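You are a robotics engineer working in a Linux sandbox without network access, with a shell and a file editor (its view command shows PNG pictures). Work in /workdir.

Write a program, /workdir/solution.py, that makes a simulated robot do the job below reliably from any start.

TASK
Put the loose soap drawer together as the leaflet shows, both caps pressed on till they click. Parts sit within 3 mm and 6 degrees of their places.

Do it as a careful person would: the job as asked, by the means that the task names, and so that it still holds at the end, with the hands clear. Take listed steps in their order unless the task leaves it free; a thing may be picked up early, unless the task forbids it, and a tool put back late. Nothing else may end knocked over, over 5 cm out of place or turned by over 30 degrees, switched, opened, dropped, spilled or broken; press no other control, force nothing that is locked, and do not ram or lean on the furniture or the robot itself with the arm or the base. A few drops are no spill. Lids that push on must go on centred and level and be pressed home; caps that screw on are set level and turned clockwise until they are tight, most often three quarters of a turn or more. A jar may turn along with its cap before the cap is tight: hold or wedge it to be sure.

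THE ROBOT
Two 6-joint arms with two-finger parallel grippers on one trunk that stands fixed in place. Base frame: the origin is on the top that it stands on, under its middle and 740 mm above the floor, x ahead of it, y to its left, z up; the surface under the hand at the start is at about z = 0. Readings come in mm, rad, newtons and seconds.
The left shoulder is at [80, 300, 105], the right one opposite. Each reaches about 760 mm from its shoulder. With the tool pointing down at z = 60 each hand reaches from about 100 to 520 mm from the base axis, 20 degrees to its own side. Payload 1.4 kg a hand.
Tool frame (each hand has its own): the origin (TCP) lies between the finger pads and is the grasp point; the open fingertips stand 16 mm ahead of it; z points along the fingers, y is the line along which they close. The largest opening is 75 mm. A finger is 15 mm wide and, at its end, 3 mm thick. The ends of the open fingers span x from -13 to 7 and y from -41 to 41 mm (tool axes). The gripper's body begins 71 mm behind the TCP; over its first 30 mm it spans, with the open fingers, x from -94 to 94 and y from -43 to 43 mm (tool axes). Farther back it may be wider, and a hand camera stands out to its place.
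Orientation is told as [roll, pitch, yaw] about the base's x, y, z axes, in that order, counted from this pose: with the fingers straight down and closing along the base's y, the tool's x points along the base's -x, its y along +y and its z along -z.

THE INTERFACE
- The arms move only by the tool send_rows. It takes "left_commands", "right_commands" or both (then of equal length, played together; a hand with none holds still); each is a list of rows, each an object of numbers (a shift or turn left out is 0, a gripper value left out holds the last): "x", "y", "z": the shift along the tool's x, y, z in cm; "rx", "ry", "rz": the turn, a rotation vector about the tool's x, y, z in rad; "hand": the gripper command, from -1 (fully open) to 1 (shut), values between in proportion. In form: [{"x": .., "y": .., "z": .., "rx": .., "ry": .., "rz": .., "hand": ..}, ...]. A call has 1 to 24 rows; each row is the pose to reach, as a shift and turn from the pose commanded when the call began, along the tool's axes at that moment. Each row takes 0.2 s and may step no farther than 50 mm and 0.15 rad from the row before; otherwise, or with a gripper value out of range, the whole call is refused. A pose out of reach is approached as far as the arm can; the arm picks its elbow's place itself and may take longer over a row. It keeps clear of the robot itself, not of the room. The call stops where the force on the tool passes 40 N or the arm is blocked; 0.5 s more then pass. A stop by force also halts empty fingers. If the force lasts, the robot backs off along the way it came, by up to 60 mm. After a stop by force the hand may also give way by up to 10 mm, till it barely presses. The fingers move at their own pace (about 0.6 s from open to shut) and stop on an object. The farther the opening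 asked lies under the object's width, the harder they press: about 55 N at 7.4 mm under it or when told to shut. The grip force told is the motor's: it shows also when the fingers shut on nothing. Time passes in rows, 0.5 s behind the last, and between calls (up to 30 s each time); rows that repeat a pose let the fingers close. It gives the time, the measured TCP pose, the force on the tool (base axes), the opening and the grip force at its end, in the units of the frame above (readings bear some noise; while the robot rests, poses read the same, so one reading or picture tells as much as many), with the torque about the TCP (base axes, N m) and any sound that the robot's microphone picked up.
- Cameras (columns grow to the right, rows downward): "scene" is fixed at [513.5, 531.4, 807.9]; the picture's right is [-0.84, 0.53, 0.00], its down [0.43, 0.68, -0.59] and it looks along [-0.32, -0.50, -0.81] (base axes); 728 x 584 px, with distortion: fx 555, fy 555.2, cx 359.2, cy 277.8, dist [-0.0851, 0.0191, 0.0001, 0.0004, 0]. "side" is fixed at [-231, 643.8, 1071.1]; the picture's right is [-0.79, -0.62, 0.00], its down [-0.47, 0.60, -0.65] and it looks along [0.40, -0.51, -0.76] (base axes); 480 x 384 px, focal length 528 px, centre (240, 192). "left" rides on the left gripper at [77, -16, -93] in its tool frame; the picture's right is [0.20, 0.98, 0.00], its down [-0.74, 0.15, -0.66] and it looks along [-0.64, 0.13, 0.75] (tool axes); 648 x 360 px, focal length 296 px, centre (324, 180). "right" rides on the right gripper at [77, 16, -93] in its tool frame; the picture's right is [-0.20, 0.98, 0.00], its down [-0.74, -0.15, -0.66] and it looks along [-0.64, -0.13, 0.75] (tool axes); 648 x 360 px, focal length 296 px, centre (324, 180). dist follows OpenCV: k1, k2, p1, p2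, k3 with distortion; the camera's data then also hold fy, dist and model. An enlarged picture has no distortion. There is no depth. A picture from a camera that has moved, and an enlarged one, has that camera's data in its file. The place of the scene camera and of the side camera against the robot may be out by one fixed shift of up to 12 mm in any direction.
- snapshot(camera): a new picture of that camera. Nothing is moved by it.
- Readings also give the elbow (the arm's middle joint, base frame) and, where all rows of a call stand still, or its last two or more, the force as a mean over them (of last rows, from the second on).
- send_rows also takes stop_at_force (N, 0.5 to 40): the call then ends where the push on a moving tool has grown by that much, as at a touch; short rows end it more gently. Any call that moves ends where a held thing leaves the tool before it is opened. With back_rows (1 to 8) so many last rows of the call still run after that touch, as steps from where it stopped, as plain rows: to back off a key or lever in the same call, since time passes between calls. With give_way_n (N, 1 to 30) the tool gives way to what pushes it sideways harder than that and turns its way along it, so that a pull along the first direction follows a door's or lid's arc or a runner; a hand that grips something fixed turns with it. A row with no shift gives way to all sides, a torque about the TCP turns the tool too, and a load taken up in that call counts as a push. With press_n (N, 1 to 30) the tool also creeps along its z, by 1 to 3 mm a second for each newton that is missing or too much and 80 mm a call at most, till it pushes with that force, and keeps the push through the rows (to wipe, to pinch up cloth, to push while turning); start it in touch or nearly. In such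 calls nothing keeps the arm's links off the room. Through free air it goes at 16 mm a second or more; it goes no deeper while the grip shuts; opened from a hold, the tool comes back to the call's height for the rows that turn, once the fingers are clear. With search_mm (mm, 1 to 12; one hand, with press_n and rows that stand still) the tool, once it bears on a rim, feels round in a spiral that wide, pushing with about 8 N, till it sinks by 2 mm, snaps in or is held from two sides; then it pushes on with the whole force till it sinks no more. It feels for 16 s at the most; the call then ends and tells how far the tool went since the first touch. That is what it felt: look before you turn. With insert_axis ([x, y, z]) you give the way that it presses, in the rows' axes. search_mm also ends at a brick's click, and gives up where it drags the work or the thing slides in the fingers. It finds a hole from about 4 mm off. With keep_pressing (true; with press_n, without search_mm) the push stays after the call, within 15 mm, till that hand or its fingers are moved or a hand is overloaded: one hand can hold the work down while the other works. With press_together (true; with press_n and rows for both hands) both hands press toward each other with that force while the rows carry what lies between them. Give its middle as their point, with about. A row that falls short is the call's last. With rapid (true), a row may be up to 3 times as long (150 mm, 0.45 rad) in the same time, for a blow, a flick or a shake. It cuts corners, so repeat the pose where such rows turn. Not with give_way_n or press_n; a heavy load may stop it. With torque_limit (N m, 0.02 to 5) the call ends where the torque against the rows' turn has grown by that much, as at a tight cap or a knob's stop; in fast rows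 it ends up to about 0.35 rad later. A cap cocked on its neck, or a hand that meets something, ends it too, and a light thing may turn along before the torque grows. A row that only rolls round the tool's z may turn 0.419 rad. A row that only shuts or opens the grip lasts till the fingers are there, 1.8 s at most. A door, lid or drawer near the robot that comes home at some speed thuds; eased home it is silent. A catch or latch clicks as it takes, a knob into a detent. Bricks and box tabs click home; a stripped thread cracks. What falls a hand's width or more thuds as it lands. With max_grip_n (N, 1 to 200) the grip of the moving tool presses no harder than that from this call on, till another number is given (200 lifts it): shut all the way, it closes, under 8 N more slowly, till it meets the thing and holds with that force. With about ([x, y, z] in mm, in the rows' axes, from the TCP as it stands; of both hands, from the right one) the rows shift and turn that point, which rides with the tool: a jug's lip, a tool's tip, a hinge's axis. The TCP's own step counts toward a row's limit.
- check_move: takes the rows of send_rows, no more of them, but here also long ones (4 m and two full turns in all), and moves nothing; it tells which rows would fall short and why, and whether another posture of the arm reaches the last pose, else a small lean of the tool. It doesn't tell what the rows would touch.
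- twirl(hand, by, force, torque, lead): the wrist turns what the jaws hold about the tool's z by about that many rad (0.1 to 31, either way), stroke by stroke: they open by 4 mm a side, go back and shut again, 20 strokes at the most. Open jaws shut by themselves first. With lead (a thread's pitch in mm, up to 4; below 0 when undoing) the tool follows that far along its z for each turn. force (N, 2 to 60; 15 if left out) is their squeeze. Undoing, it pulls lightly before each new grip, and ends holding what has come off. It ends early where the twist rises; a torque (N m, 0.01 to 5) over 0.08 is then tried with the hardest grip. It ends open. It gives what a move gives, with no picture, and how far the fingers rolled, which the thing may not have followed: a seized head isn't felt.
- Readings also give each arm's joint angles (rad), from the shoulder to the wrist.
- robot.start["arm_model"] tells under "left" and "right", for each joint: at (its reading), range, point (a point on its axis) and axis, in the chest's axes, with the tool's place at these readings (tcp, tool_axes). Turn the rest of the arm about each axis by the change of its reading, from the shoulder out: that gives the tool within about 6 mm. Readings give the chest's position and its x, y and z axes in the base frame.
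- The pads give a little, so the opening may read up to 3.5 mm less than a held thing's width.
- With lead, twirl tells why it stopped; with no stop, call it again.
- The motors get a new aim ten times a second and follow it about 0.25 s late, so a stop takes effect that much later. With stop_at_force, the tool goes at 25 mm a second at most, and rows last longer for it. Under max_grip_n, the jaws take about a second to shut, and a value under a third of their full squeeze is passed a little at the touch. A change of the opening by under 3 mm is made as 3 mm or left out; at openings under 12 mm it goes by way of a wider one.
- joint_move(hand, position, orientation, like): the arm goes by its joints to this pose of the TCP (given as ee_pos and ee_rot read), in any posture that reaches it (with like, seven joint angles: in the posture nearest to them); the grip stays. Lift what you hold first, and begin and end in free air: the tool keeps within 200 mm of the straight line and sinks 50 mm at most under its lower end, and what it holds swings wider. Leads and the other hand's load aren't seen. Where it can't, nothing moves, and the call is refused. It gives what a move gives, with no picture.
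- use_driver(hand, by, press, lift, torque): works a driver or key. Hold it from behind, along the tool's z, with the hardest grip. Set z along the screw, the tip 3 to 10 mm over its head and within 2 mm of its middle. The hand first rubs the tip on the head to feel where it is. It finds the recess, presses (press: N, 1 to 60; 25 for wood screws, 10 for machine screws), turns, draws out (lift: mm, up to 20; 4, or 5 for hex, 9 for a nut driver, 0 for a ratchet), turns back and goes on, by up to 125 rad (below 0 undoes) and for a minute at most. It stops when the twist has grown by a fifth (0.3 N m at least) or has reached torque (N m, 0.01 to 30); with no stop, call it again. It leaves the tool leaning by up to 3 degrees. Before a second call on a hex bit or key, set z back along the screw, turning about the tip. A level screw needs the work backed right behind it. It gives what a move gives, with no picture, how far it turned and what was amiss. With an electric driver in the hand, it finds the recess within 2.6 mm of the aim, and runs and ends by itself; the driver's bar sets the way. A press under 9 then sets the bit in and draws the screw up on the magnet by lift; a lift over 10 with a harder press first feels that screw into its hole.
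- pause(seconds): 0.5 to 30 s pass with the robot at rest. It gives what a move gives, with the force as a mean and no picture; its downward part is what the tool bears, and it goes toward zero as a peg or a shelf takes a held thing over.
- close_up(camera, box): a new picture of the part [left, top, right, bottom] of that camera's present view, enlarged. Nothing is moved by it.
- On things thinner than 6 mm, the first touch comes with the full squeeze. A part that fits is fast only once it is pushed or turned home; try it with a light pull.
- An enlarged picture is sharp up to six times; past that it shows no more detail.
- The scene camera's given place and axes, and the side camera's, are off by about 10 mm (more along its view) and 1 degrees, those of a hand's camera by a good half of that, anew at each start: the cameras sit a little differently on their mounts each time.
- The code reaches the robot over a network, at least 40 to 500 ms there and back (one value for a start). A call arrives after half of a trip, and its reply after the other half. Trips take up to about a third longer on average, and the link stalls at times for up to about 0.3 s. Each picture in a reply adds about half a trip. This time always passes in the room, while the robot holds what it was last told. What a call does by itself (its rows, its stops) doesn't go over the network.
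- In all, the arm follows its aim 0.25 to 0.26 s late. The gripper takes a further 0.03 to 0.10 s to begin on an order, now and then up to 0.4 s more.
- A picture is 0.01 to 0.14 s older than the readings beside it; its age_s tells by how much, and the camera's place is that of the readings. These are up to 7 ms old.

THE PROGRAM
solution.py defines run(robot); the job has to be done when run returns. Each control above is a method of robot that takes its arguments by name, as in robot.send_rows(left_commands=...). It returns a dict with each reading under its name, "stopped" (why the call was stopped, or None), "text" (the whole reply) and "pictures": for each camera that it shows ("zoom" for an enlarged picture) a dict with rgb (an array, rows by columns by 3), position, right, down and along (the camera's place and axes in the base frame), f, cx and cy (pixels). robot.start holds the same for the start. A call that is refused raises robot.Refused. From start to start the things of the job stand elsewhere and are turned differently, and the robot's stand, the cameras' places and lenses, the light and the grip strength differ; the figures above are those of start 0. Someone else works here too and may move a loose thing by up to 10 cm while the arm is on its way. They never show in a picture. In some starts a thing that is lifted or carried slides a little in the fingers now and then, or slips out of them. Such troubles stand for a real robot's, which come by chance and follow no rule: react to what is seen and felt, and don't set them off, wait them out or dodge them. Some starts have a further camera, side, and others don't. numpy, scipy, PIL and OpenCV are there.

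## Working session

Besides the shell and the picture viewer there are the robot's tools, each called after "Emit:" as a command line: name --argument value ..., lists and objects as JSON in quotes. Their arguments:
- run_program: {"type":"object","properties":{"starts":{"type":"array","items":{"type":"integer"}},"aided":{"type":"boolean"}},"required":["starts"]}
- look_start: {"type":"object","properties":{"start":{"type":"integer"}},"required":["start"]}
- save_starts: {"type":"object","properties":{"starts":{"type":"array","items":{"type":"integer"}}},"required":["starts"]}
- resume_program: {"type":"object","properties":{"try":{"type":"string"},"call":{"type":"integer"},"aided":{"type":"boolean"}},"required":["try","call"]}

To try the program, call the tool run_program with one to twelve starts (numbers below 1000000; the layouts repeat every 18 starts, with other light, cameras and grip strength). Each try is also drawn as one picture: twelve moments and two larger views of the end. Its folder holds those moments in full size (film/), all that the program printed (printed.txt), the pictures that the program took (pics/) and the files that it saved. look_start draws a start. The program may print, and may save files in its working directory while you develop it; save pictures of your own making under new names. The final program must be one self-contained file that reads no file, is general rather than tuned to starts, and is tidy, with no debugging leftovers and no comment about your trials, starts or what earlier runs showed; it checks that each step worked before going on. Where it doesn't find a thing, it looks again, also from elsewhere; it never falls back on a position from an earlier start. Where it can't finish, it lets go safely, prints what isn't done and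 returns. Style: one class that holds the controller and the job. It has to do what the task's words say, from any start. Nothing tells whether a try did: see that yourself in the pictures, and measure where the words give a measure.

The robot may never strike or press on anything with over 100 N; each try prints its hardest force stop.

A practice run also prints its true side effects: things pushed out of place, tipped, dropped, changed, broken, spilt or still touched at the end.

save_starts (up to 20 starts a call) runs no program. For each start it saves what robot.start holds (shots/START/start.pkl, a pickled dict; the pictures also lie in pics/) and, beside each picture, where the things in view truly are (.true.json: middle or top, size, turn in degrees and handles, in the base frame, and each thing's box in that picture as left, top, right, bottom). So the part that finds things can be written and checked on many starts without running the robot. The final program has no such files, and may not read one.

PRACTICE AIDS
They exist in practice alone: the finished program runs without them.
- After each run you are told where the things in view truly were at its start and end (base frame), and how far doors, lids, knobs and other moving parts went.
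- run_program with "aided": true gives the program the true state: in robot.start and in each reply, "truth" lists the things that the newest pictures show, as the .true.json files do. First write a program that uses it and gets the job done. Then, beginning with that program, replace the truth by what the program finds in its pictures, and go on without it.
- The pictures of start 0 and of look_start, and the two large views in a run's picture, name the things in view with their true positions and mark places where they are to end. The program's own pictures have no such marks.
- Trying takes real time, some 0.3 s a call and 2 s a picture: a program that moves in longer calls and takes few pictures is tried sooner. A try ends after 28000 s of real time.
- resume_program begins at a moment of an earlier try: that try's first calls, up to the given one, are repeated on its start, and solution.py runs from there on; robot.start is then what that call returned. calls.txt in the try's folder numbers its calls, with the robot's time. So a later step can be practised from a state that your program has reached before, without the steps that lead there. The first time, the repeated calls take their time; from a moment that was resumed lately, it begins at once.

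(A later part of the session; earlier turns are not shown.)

```bash
cd /workdir && cat src/e_search.py src/f_plan.py
```

```text
# ---------------------------------------------------------------- finding things by their colour

COARSE = 2
BOARD_TOP = 12.0
WORKPLACE = np.array([[20.0, -540.0, 0.0], [660.0, 540.0, 90.0]])
MISTAKEN = {"red": "pink", "pink": "red", "blue": "purple", "green": "teal"}


def skin(form, count=150):
    """Patches of a shape's bulk: places and outward normals as long as the patches' areas."""
    pitch = np.sqrt(sum(2 * (s.high - s.low) @ np.roll(s.high - s.low, 1) for s in form.bulk) / count)
    rows = []
    for solid in form.bulk:
        size, middle = solid.high - solid.low, (solid.high + solid.low) / 2
        for axis, side in np.ndindex(3, 2):
            across, out = [other for other in range(3) if other != axis], (2 * side - 1) * np.eye(3)[axis]
            cells = np.maximum((size[across] / pitch).round(), 2).astype(int)
            points = np.tile(middle + out * size / 2, (cells.prod(), 1))
            points[:, across] = solid.low[across] + (np.indices(cells).reshape(2, -1).T + 0.5) / cells * size[across]
            for _ in range(12):
                points -= out * np.maximum(gaps([solid], points), 0)[:, None]
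            points = points[gaps([solid], points) < 0.5]
            normals = np.tile(out, (len(points), 1))
            if solid.kind == "rod" and axis < 2:
                normals = unit((points - middle) * [1, 1, 0]) * np.pi / 4
            rows.append(np.c_[points, normals * (size[across] / cells).prod()])
    return np.vstack(rows)


def coarse_rays(seen):
    """A view in coarse pixels: their colours and their rays."""
    width, height = seen.size // COARSE
    rgb = cv2.resize(seen.rgb[:height * COARSE, :width * COARSE], (width, height), interpolation=cv2.INTER_AREA)
    return rgb, pixel_rays(seen, (np.indices((height, width))[::-1].reshape(2, -1).T + 0.5) * COARSE - 0.5)


def backdrop(seen, scene):
    """For each coarse pixel, the depth and the index of the first body of the scene."""
    shape_ = tuple(seen.size[::-1] // COARSE)
    rays = coarse_rays(seen)[1].reshape(shape_ + (3,))[::2, ::2]
    layers = cast(scene, seen.camera.pose[:3, 3], rays.reshape(-1, 3))
    return [layer.reshape(rays.shape[:2]).repeat(2, 0).repeat(2, 1)[:shape_[0], :shape_[1]] for layer in layers]


def grown(mask, size):
    return cv2.dilate(mask.astype(np.uint8), np.ones((size, size))) > 0


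def white_balance(views, scene):
    """Gains for a camera's colours that make the drawer and its board neutral."""
    found = [np.ones((1, 3))]
    for seen in views:
        bodies = scene + blockers(seen)
        neutral = np.array([thing.name in ("drawer", "board") for thing in bodies] + [False])[backdrop(seen, bodies)[1]]
        rgb = coarse_rays(seen)[0][~grown(~neutral, 5)]
        found.append(rgb[(rgb.max(1) < 245) & (rgb.min(1) > 50)])
    rgb = np.vstack(found)
    return (1 / np.median(rgb / rgb.mean(1, keepdims=True), axis=0)).astype(np.float32)


def evidence(seen, colour, known):
    """A coarse map of a view: how far it sees, and how much each spot speaks for a new thing of a colour."""
    rgb, rays = coarse_rays(seen)
    scene = known + blockers(seen)
    depth, which = backdrop(seen, scene)
    behind = np.array([thing.form.colour for thing in scene] + ["white"])[which]
    if colour == "white":
        board = behind == "grey"
        bright = rgb.mean(-1)
        level = np.percentile(bright[board], 75) if board.sum() > 400 else 0.8 * np.median(bright)
        value = np.clip(3.0 * (bright / level - 1.08), 0, 1) * np.clip(2.0 - 6 * np.ptp(rgb, axis=-1) / (bright + 10), 0, 1)
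    else:
        value = likeness(rgb, colour)
    printed = np.array([thing.name == "leaflet" for thing in scene] + [False])[which]
    mixed = grown((behind == colour) | (behind == MISTAKEN.get(colour, "")) | printed, 5) & bool(known)
    value = np.where(mixed, np.minimum(value - 0.4, -0.02), value - 0.4)
    depth = cv2.erode(np.minimum(depth, 1e5).astype(np.float32), np.ones((3, 3)))
    return Record(seen=seen, rays=rays, value=value.astype(np.float32), depth=depth + 10)


def read_off(chart, points):
    """The map's values at points, and how large it shows them."""
    eye = chart.seen.camera.pose.astype(np.float32)
    x, y, depth = np.moveaxis((points - eye[:3, 3]) @ eye[:3, :3], -1, 0)
    scale = np.float32(chart.seen.f / COARSE) / np.maximum(depth, 30)
    (left, top), (height, width) = ((chart.seen.centre + 0.5) / COARSE).tolist(), chart.value.shape
    column, row = (x * scale + left).astype(np.int32), (y * scale + top).astype(np.int32)
    shown = (column > 0) & (column < width) & (row > 0) & (row < height) & (depth > 30)
    at = (row * width + column) * shown
    size = (shown & (depth < chart.depth.ravel()[at])) * (300 / np.maximum(depth, 30)) ** 2
    return chart.value.ravel()[at] * size, size


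def cover(charts, patches, frames):
    """For each pose: the area of the patches that the views show, weighted by the evidence, and unweighted."""
    points, back = apply(frames, patches[:, :3]).astype(np.float32), inverse(frames)
    gain, area = np.zeros(frames.shape[:-2]), np.zeros(frames.shape[:-2])
    for chart in charts:
        sight = unit(apply(back, chart.seen.camera.pose[None, :3, 3])[..., 0, :] - patches[:, :3].mean(0))
        facing = np.maximum(sight @ patches[:, 3:].T, 0)
        value, size = read_off(chart, points)
        gain, area = gain + (facing * value).sum(-1), area + (facing * size).sum(-1)
    return gain, area


def evolve(seeds, judge, middle, scatter, laps=14):
    """For each seed, the best pose found by varying it, with turns about a point of its own."""
    frames = (seeds @ pose(middle))[:, None].repeat(3, 1)
    scores, rows = judge(frames @ pose(-middle)), np.arange(len(seeds))[:, None]
    for lap in range(laps):
        steps = CHANCE.normal(size=(len(seeds), 36, 6)) * np.asarray(scatter)[..., None, :] * 0.84 ** lap
        young = nudged(frames.repeat(12, 1), steps * (CHANCE.random(steps.shape) < 0.6))
        frames, scores = np.concatenate([frames, young], 1), np.c_[scores, judge(young @ pose(-middle))]
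        best = np.argsort(-scores, axis=1)[:, :3]
        frames, scores = frames[rows, best], scores[rows, best]
    order = np.argsort(-scores[:, 0])
    return frames[order, 0] @ pose(-middle), scores[order, 0]


def upright(places, yaws):
    return pose(places, turn(np.multiply.outer(yaws, EZ)))


def stand(judge, form, frames):
    """The best pose of an upright thing, sought from the given ones."""
    seeds = frames[np.argsort(-judge(frames))[:6]]
    return evolve(seeds, judge, form.middle, [20, 20, 0, 0, 0, 0.06])[0][0]


def locate_board(views):
    """The drawer's pose, by the grey board on the wooden top."""
    charts, form = [evidence(seen, "grey", []) for seen in views], SHAPES["board"]
    top = skin(form, 200)
    top = top[top[:, 5] > 0]
    ring = np.array([(x, y, -BOARD_TOP) for x in np.linspace(-170, 150, 6) for y in (-360, 360)]
                    + [(-175, y, -BOARD_TOP) for y in np.linspace(-330, 330, 12)])
    ring = np.c_[ring, np.tile(top[0, 3:], (len(ring), 1))]
    frames = upright(CHANCE.uniform([200, -250, BOARD_TOP], [520, 250, BOARD_TOP], (1500, 3)), CHANCE.uniform(-0.6, 0.6, 1500))
    return stand(lambda at: cover(charts, top, at)[0] - cover(charts, ring, at)[0], form, frames)


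def locate_leaflet(views, known, drawer):
    """The leaflet stands behind the board."""
    charts, form = [evidence(seen, "white", known) for seen in views], SHAPES["leaflet"]
    for chart in charts:
        chart.value = likeness(coarse_rays(chart.seen)[0], "white") - np.float32(0.55)
    places = CHANCE.uniform([215, -250, -BOARD_TOP], [380, 250, -BOARD_TOP], (500, 3))
    patches = skin(form, 300)
    frames = drawer @ upright(places, CHANCE.uniform(-0.15, 0.15, 500))
    doubt = spread([10, 12, 0.5], [0.2, 0.2, 3])
    leaflet = body("leaflet", form, stand(lambda at: cover(charts, patches, at)[0], form, frames), doubt)
    search(frozen(views), leaflet, [leaflet], known + [leaflet])
    leaflet.doubt = doubt / 9
    fit(frozen(views), [leaflet], known + [leaflet])
    return body("leaflet", form, leaflet.pose)


def distinct(frames, form, most, apart, angle):
    """Indices of the first poses whose bulk differs from that of all before them."""
    size = (form.high - form.low) ** 2
    middles, masses = apply(frames, form.middle[None])[:, 0], frames[:, :3, :3] * size @ np.swapaxes(frames[:, :3, :3], 1, 2)
    marks = np.c_[middles / apart, masses.reshape(-1, 9) / (np.ptp(size) * angle), frames[:, 2, 2] ** 2 / 0.7]
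    kept, free = [], np.ones(len(frames), bool)
    while free.any() and len(kept) < most:
        kept.append(int(free.argmax()))
        free &= np.linalg.norm(marks - marks[kept[-1]], axis=1) > 1
    return kept


def locate(views, form, known):
    """Distinct poses of a loose part that cover most of its colour in the views, the best first."""
    charts = [evidence(seen, form.colour, known) for seen in views]
    spots = [np.zeros((0, 3))]
    for chart in charts:
        rays, eye = chart.rays[chart.value.ravel() > 0.1], chart.seen.camera.pose[:3, 3]
        rays = CHANCE.permutation(rays[rays[:, 2] < -0.05])[:500, None]
        heights = CHANCE.uniform(*WORKPLACE[:, 2], (len(rays), 12, 1))
        spots.append((eye + rays * (heights - eye[2]) / rays[..., 2:]).reshape(-1, 3))
    spots = np.vstack(spots)
    spots = spots[((spots >= WORKPLACE[0]) & (spots <= WORKPLACE[1])).all(1)].astype(np.float32)
    votes = sum(np.sign(value) * np.minimum(np.abs(value), 0.5) for value, _ in (read_off(chart, spots) for chart in charts))
    spots, votes = spots[votes > 0.05], votes[votes > 0.05].astype(float) ** 2
    if len(spots) < 3:
        return np.zeros((0, 4, 4))
    count = 2000
    faces = turn(np.pi / 2 * np.array([0 * EX, 0 * EX, 0 * EX, EX, -EX, EY, -EY, 2 * EX]))
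    lean = turn(CHANCE.normal(size=(count, 3)) * (CHANCE.random((count, 1)) < 0.15) * 0.6)
    frames = upright(spots[CHANCE.choice(len(spots), count, p=votes / votes.sum())], CHANCE.uniform(-np.pi, np.pi, count))
    frames = frames @ pose(rotation=lean @ CHANCE.choice(faces, count)) @ pose(-form.middle)
    patches = skin(form)
    area = np.linalg.norm(patches[:, 3:], axis=1).sum()

    def foot(at):
        return apply(at, patches[:, :3])[..., 2].min(-1)

    def judge(at):
        low = foot(at)
        return cover(charts, patches, at)[0] - 0.004 * area * (np.maximum(low - 20, 0) + np.maximum(-low, 0))

    frames = shifted(frames, EZ * (np.clip(foot(frames), 0, 60) - foot(frames))[:, None])
    frames = frames[np.argsort(-judge(frames))]
    seeds = frames[distinct(frames, form, 10, form.radius + 10, 0.9)]
    scatter = np.r_[[2 + form.radius / 8] * 3, [0.22] * 3]
    frames = evolve(seeds, judge, form.middle, scatter * [1, 1, 1, 0, 0, 1], 8)[0]
    frames, scores = evolve(frames[:7], judge, form.middle, 0.7 * scatter)
    frames = frames[(scores > 0.25 * scores[0]) & (scores > 0.04 * cover(charts, patches, frames)[1]) & (scores > 0.005 * area)]
    return frames[distinct(frames, form, 5, 5, 0.2)]


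def contradicted(views, thing, known):
    """Whether the views show much of the place of a thing without its colour."""
    patches = skin(thing.form)
    gain, area = cover([evidence(seen, thing.form.colour, known) for seen in views], patches, thing.pose[None])
    return area[0] > 0.15 * np.linalg.norm(patches[:, 3:], axis=1).sum() and gain[0] < -0.22 * area[0]


def frozen(views):
    """The views with cameras that a fit leaves alone."""
    return [Record(**{**vars(seen), "camera": body("", None, seen.camera.pose)}) for seen in views]


def merit(lines, thing):
    """How much the samples of a thing's outline speak for its pose."""
    return sum((agreement(line) - 0.45).sum() for line in lines if line.thing is thing)


def levelled(form, frame):
    """The nearest pose with a face level, and by how much it is turned."""
    axis = frame[:3, :3] @ np.round(frame[2, :3] / np.abs(frame[2, :3]).max() * 0.5001)
    lean = unit(np.cross(axis, EZ)) * np.arccos(min(unit(axis)[2], 1))
    return nudged(frame @ pose(form.middle), np.r_[0, 0, 0, lean]) @ pose(-form.middle), np.linalg.norm(lean)


def identify(item, views, known, frames):
    """The part at the best of the poses, or of their lookalikes, with its edges fitted to the views.

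    Its .lead tells by how much it beats the other lookalikes."""
    form, drawer = item.form, next(thing for thing in known if thing.name == "drawer")

    def fitted(frame, doubt):
        thing = body(item.name, form, frame, unspun(doubt, item, frame))
        if (np.abs(apply(inverse(drawer.pose) @ frame, form.middle[None])) < [92, 72, 60]).all():
            thing.benefit = SHADE
        thing.merit = merit(fit(frozen(views), [thing], known + [thing]), thing)
        thing.merit += 3 * max(thing.pose[2, 2], 0) ** 8 + 3 * np.exp(-(levelled(form, thing.pose)[1] / 0.1) ** 2)
        return thing

    def ranked(things):
        return sorted(things, key=lambda thing: -thing.merit)

    found = ranked(fitted(frame, spread(3, 6)) for frame in frames)
    found = ranked(found + [fitted(levelled(form, thing.pose)[0], spread(3, [1, 1, 5])) for thing in found[:2]])
    frames = np.array([thing.pose for thing in found if thing.merit >= found[0].merit - 0.4 * found[0].count])
    families = [ranked(fitted(frame @ flip, spread(1.5, 3)) for flip in item.lookalikes)
                for frame in frames[distinct(frames, form, 3, 5, 0.2)]]
    best, *rest = max(families, key=lambda family: family[0].merit)
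    best.lead, best.doubt = best.merit - rest[0].merit if rest else np.inf, None
    return best
# ---------------------------------------------------------------- the parts and how to hold them

PAD = 10.0          # the point of the pads, along the tool's z, that is set on a part's grip point
HOVER = 45.0        # from how far back a hand looks at what it is about to take
LIFT = 18.0         # straight up, clear of a rack
BRUSH = 2.0         # how far the fingertips may be led into the surface that a part lies on
SURFACES = ("table", "board")
PICK_GAP, DROP_GAP = 14.0, 8.0      # how much wider than the part the fingers open to take and to leave it


def spins(count, axis=EZ, about=(0, 0, 0)):
    return pose(about) @ pose(rotation=turn(np.arange(count)[:, None] * axis * 2 * np.pi / count)) @ inverse(pose(about))


def grips(across, width, *points, pad=PAD):
    """Tool poses that close along a direction on grip points, from all round. Each point has its cost."""
    across = np.array(across, float)
    ahead = -EZ if abs(across[2]) < 0.5 else EX
    rows = []
    for side in (across, -across):
        start = pose(rotation=np.c_[np.cross(side, ahead), side, ahead])
        rows += [(pose(point[:3]) @ spin @ start @ pose(-pad * EZ), width, point[3])
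                 for point in points for spin in spins(36, across)]
    return rows


def part(name, seat, rims, symmetry, lookalikes, handles, rests, sites, crown, play=0.2, cap=False, host="drawer"):
    """Seat: its place in its host. Rims: the heights above that at which it may be caught on its way in.
    Symmetry: turns that change nothing. Lookalikes: turns that change only details.
    Rests: turns in which it lies still. Sites: where it goes in first. Crown: where it is pressed.
    Play: how far it may lie to the side in its seat."""
    form = SHAPES[name]
    tools, widths, costs = (np.array(column) for column in zip(*handles))
    _, first = np.unique(np.array([min(twins.round(3).reshape(len(symmetry), -1).tolist())
                                   for twins in symmetry @ tools[:, None]]) + 0.0, axis=0, return_index=True)
    free = clearance(gripper_balls("left", tools[first], widths[first] + 2), [body(name, form, pose())]) > 0.6
    kept = first[free]
    outer = form.edges[~form.mark & (form.edges[:, 6:9] != 0).any(1), :3]
    outer = outer[np.unique((outer / 9).round(), axis=0, return_index=True)[1]]
    return Record(name=name, form=form, seat=pose(seat), rims=rims, entry=rims[0], symmetry=symmetry, lookalikes=lookalikes,
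                  rests=turn(np.pi / 2 * np.array(rests)), sites=np.array(sites, float), crown=np.array(crown, float),
                  cap=cap, host=host, round=len(symmetry) > 12, play=spread([play, play, 0.15], [0.1, 0.1, play]),
                  setbacks=0, last=None, views=None, clicked=False, presses=0,
                  grips=tools[kept], widths=widths[kept], costs=costs[kept], balls=np.c_[outer, np.zeros(len(outer))])


def kit_parts():
    """The loose parts in the leaflet's order."""
    def flips(name, quarter=None):
        middle = SHAPES[name].middle
        turns = spins(2, EZ, middle)[:, None] @ spins(4 if quarter is not None else 2,
                                                      EX if quarter is None else quarter, middle)
        return turns.reshape(-1, 4, 4)

    def ends(name):
        return spins(2, EX, SHAPES[name].middle)

    def wall(half):
        return (grips(EX, 4, (0, 0, 43, 0), (0, 0, 48, 0.7), (0, 0, 10, 1), (0, half - 10, 28, 1), (0, 10 - half, 28, 1),
                      (0, half - 12, 45, 1.2), (0, 12 - half, 45, 1.2))
                + grips(EZ, 55, *[(x, y, 27.5, 1.5) for x in (-3.5, 3.5) for y in (0, half - 12, 12 - half)]))

    def tube(width, length, *heights):
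        return (grips(EY, width, *[(0, 0, z, cost) for z, cost in heights])
                + grips(EY, width, *[(0, 0, z, cost + 1.2) for z, cost in heights], pad=13.5)
                + [row for row in grips(EZ, length, (0, 0, length / 2, 1.5), pad=12) if row[0][0, 2] > 0.99])

    long = (grips(EY, 4, (8, 0, 43, 0), (-3, 0, 43, 0), (20, 0, 43, 0.3), (32, 0, 43, 0.8), (-45, 0, 43, 1.2), (8, 0, 10, 1))
            + grips(EZ, 55, *[(x, y, 27.5, abs(x) / 30) for x in (-45, 0, 25) for y in (-3, 0, 3)]))
    cup = (grips(EX, 6, (-19, 0, 44, 0), (-19, 0, 48, 0.8))
           + grips(EY, 52.4, *[(x, 0, z, 1 + abs(x) / 40) for x in (-35, 0, 35) for z in (10, 30)])
           + grips(EZ, 38.6, *[(x, y, 20.7, 2.5) for x in (-40, 5) for y in (-28, 28)]))
    sieve = [row for spin in spins(24)[:12]
             for row in grips(spin[:3, 1], 12, (0, 0, 43, 0), (0, 0, 47.5, 0.7), (0, 0, 22, 1))]
    sieve += grips(EY, 52.6, (0, 0, 2, 2)) + grips(EX, 57.4, (0, 0, 2, 2))
    panel = (grips(EX, 16.8, *[(-5.6, y, z, abs(y) / 30 + (z - 59) / 6) for y in (-25, 0, 25) for z in (59, 62)])
             + grips(EX, 14, (-7, 0, 12, 1), (-7, 55, 35, 3), (-7, -55, 35, 3))
             + grips(EZ, 70, *[(-7, y, 35, 2) for y in (-25, 0, 25)]))
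    half, full, up, slots = spins(2), spins(24), 0 * EZ, [56, 48.3]
    return [part("long divider", (0, -12, 4), slots, spins(1), flips("long divider"), long,
                 [EX, -EX], [(88, 0, 0), (-88, 0, 0)], (0, 0, 55)),
            part("liquid gate", (50, 31, 4), slots, half, ends("liquid gate"), wall(40.5),
                 [EY], [(0, 37, 0), (0, -37, 0)], (0, 0, 55)),
            part("short divider", (-22, -43, 4), slots, half, spins(4, EX, SHAPES["short divider"].middle), wall(28.6),
                 [EY], [(0, 26, 0), (0, -26, 0)], (0, 0, 55)),
            part("softener cup", (37.7, -43.8, 4), slots, spins(1), flips("softener cup"), cup,
                 [up], [(50, 0, 0), (-50, 0, 0)], (-19, 0, 54), 0.8),
            part("siphon cap", (25, 0, 12), [24], full, ends("siphon cap"),
                 tube(19, 42, (32, 0), (36, 0.6), (21, 0.3), (10, 0.2), (4, 1)),
                 [up, EX], [(0, 0, 0)], (0, 0, 42), cap=True, host="softener cup"),
            part("prewash sieve", (-57.2, -43.8, 4), slots, half, spins(4)[:2], sieve,
                 [up], [(25, 0, 0), (-25, 0, 0)], (0, 0, 52), 0.8),
            part("release catch", (75, 32, 38), [9], full, ends("release catch"),
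                 tube(18, 20, (12, 0), (15, 0.4), (17.5, 1.2), (8, 0), (5, 0.4), (2.5, 1.2)),
                 [up, EX], [(0, 0, 0)], (0, 0, 20), cap=True),
            part("level float", (-30, 32, 4), [46], (full[:, None] @ ends("level float")).reshape(-1, 4, 4), spins(1),
                 tube(24, 22.2, (13, 0), (16.5, 0.4), (19.5, 1.2)), [up, EX], [(0, 0, 0)], (0, 9, 22.2), 0.8),
            part("front panel", (-95.3, 0, 0), [60, 54.5], spins(1), flips("front panel"), panel,
                 [up, -EY], [(3, 82, 5), (3, -82, 5)], (-7, 0, 70))]


def strain(arm, tools):
    """Cost of holding the tool in each of several poses, given along the first axis."""
    room = leeway(joints_for(arm, tools)).min(0)
    return np.where(room > 0.04, 0.08 / np.maximum(room, 0.04), np.inf)


def slant(tools):
    lean = np.arccos(np.clip(-tools[..., 2, 2], -1, 1))
    return np.where(lean < 1.05, (lean / 0.55) ** 2, np.inf)


def crowding(room, least=0.8):
    return np.where(room > least, 0.12 * np.maximum(5 - room, 0) ** 2, np.inf)


def room_at(arm, tools, widths, obstacles, most=5.0):
    return room_for(arm, joints_for(arm, tools), widths, obstacles, most)


def eased(arm, tools):
    """The poses, leaned outward where the arm is too short for them."""
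    outward = unit(np.cross(tools[..., :3, 3] - arm.base[:3, 3], EZ))
    for _ in range(3):
        short = leeway(joints_for(arm, tools))[..., None] < 0.08
        tools = nudged(tools, np.concatenate([0 * outward, 0.1 * outward * short], -1))
    return tools


def hovering(arm, tools):
    return eased(arm, tools @ pose(-HOVER * EZ))


def pick_costs(arm, item, frame, obstacles, wanted=None):
    """Cost of taking a part that lies at a pose, for each of its grips (or the wanted ones) and symmetries."""
    obstacles = [body(thing.name, thing.form, shifted(thing.pose, -BRUSH * EZ * (thing.name in SURFACES)))
                 for thing in obstacles]
    tools = frame @ item.symmetry @ item.grips[:, None]
    cost = item.costs[:, None] + slant(tools) + (0 if wanted is None else np.where(wanted, 0, np.inf)[:, None])
    able = np.nonzero(np.isfinite(cost))
    cost[able] += strain(arm, np.array([tools[able], tools[able] @ pose(-HOVER / 3 * EZ), shifted(tools[able], LIFT * EZ)]))
    for stage in (lambda at: at, lambda at: at @ pose(-HOVER / 3 * EZ), lambda at: hovering(arm, at)):
        able = np.nonzero(np.isfinite(cost))
        widths = np.minimum(item.widths[able[0]] + PICK_GAP, WIDEST)
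        cost[able] += crowding(room_at(arm, stage(tools[able]), widths, obstacles))
    return cost


def put_costs(arm, item, holds, widths, seat, obstacles, least=0.8):
    """Cost of seating a part with each hold and symmetry, and how far above its seat it has to be let go."""
    tools = seat @ item.symmetry @ holds[:, None]
    cost = slant(tools) + strain(arm, np.array([tools, shifted(tools, (max(item.entry, 40) + 10) * EZ)]))
    extra, early = np.full(cost.shape, np.inf), np.zeros(cost.shape)
    for height in (0, 3, 6, 10):
        able = np.nonzero(np.isfinite(cost) & (extra > 0.3 * height) & (height < item.entry - 2))
        room = room_at(arm, shifted(tools[able], height * EZ), widths[able[0]] + DROP_GAP, obstacles)
        price = 0.3 * height + crowding(room, least)
        early[able] = np.where(price < extra[able], height, early[able])
        extra[able] = np.minimum(price, extra[able])
    return cost + extra, early


def press_poses(arm, spot, shift, obstacles):
    """Poses in which the shut fingertips stand on a spot and can go on by a shift, and their costs."""
    count = 600
    lean = turn(np.c_[CHANCE.normal(size=(count, 2)) * 0.35, np.zeros(count)])
    tools = upright(np.tile(spot, (count, 1)), CHANCE.uniform(-np.pi, np.pi, count))
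    tools = tools @ pose(rotation=lean @ DOWN) @ pose([-0.8, 0, -FINGERTIP])
    cost = 3 * slant(tools) + strain(arm, np.array([shifted(tools, shift - 8 * EZ), shifted(tools, 25 * EZ)]))
    for share in (0, 1):
        able = np.isfinite(cost)
        cost[able] += crowding(room_at(arm, shifted(tools[able], share * shift + 5 * EZ), 0, obstacles), 2)
    return tools, cost


def resting_places(item, rests, drawer, obstacles, count):
    """Poses in which a part, turned to one of the rests, lies clear of everything on the board or on the top."""
    form, tries = item.form, 60 * count
    frames = upright(CHANCE.uniform([170, -330, 0], [430, 330, 0], (tries, 3)), CHANCE.uniform(-np.pi, np.pi, tries))
    frames = frames @ pose(rotation=CHANCE.choice(rests, tries)) @ pose(-form.middle)
    corners = apply(frames, np.array(list(np.ndindex(2, 2, 2))) * (form.high - form.low) + form.low)
    over = gaps(SHAPES["board"].solids, apply(inverse(drawer), corners * [1, 1, 0] + [0, 0, 6]))
    inside = np.abs(apply(inverse(drawer), corners)[..., :2] - SHAPES["board"].middle[:2]) < SHAPES["board"].high[:2] - 10
    on = inside.all((1, 2))
    frames = shifted(frames, EZ * (on * BOARD_TOP - corners[..., 2].min(1))[:, None])
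    others = [thing for thing in obstacles if thing.name not in SURFACES]
    room = clearance(placed(frames, item.balls), others, 40) + 20 * CHANCE.random(tries)
    order = np.argsort(-room)
    return frames[order[((on | (over.min(1) > 30)) & (room > 32))[order]]][:count]


def partner_costs(item, giver, hold, width, taker, costs):
    """The given costs of the taker's grips, with what it adds to take the part from the giver's hold."""
    tools = inverse(hold) @ item.symmetry @ item.grips[:, None]
    cost = costs[:, None] + np.where(tools[..., 2, 2] < 0.45, 0.8 * (tools[..., 2, 2] + 0.4) ** 2, np.inf)
    able = np.nonzero(np.isfinite(cost))
    widths = np.minimum(item.widths[able[0]] + PICK_GAP, WIDEST)
    room = np.full(len(widths), 6.0)
    for back, gap in ((0, 0), (0, DROP_GAP), (HOVER / 3, 0)):
        rest = np.flatnonzero(room > 2)
        balls = gripper_balls(taker.hand, tools[able][rest] @ pose(-back * EZ), widths[rest])
        room[rest] = np.minimum(room[rest], clearance(balls, gripper_bodies(giver.hand, pose(), width + gap), 6))
    cost[able] += crowding(room - 1, 1)
    return cost


def meeting(giver, taker, between, obstacles):
    """The giver's tool pose for a handover, with the taker's tool at the given pose from it."""
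    joints = CHANCE.uniform(LIMITS[0] * [0.6, 0.5, 1, 1, 1, 1], LIMITS[1] * [0.6, 0.7, 0.9, 1, 1, 1], (6000, 6))
    tools = pose(CHANCE.uniform([210, -90, 120], [350, 90, 220], (len(joints), 3)), tool_at(giver, joints)[:, :3, :3])
    both = ((giver, tools), (taker, tools @ between))
    cost = tools[:, 2, 3] / 100 + sum(2 * strain(arm, np.array([at, at @ pose(-HOVER * EZ)])) + at[:, 2, 2] for arm, at in both)
    for index in np.argsort(cost)[:min(np.isfinite(cost).sum(), 40)]:
        here = [joints_for(arm, at[index]) for arm, at in both]
        if (min(room_at(arm, at[index] @ pose([0 * EZ, -HOVER * EZ]), 50, obstacles, 30).min() for arm, at in both) > 25
                and clearance(arm_balls(taker, here[1], 50), arm_bodies(giver, here[0], 50)[3:], 20) > 15):
            return tools[index]
    return None


# ---------------------------------------------------------------- ways through the air

def route(arm, goal, width, load, obstacles):
    """Joint angles along a free way from where the arm is to the goal, or None."""
    def room(joints):
        return room_for(arm, joints, width, obstacles, 30, load)

    ends = np.array([arm.joints, goal])
    end_room, end_tools = room(ends), tool_at(arm, ends)[:, :3, 3]
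    rise = np.array([0, -1.0, 0.3, 0.3, 0, 0])
    lifts = np.array([(a, b) for a in (0, 0.12, 0.25, 0.45) for b in (0, 0.12, 0.25, 0.45)])
    lifts = np.vstack([lifts[np.argsort(lifts.sum(1))], CHANCE.uniform(0.05, 0.7, (120, 2))])
    best, best_cost = None, np.inf
    for index, lift in enumerate(lifts):
        vias = ends + lift[:, None] * rise + (index >= 16) * CHANCE.normal(size=(2, 6)) * lift[:, None] * 0.5
        corners = np.vstack([ends[0], np.clip(vias, LIMITS[0] + 0.03, LIMITS[1] - 0.03), ends[1]])
        lengths = np.linalg.norm(np.diff(corners, axis=0) * [1, 1, 0.8, 0.5, 0.5, 0.25], axis=1)
        if lengths.sum() >= best_cost or (index >= 16 and best is not None):
            continue
        way = np.vstack([np.linspace(a, b, int(length / 0.03) + 2)[1:]
                         for a, b, length in zip(corners, corners[1:], lengths)])
        apart = np.linalg.norm(tool_at(arm, way)[:, None, :3, 3] - end_tools, axis=2)
        found = room(way)
        if (found > np.minimum((np.minimum(end_room, 8) - 3 + 0.12 * apart).min(1), 14)).all():
            cost = lengths.sum() + 0.04 * np.maximum(np.minimum((end_room + 0.3 * apart).min(1), 30) - found, 0).max()
            if cost < best_cost:
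                best, best_cost = way, cost
    return best


def vantages(arm, target, near, far, steep=(0.6, 1.45)):
    """Joint angles at which the arm's camera has a point before it, and the camera's places."""
    count = 3000
    rise, bearing = CHANCE.uniform(*steep, count), CHANCE.uniform(-np.pi, np.pi, count)
    axes = (turn(np.multiply.outer(bearing, EZ)) @ turn(np.multiply.outer(np.pi / 2 + rise, EY))
            @ turn(np.multiply.outer(CHANCE.uniform(-np.pi, np.pi, count), EZ)))
    eyes = target - axes[:, :, 2] * CHANCE.uniform(near, far, (count, 1))
    joints = joints_for(arm, pose(eyes, axes @ turn(-0.24 * EX)) @ inverse(arm.mount))
    able = (leeway(joints) > 0.1) & (np.abs(joints[:, 0]) < 1.5)
    return joints[able], eyes[able]
```

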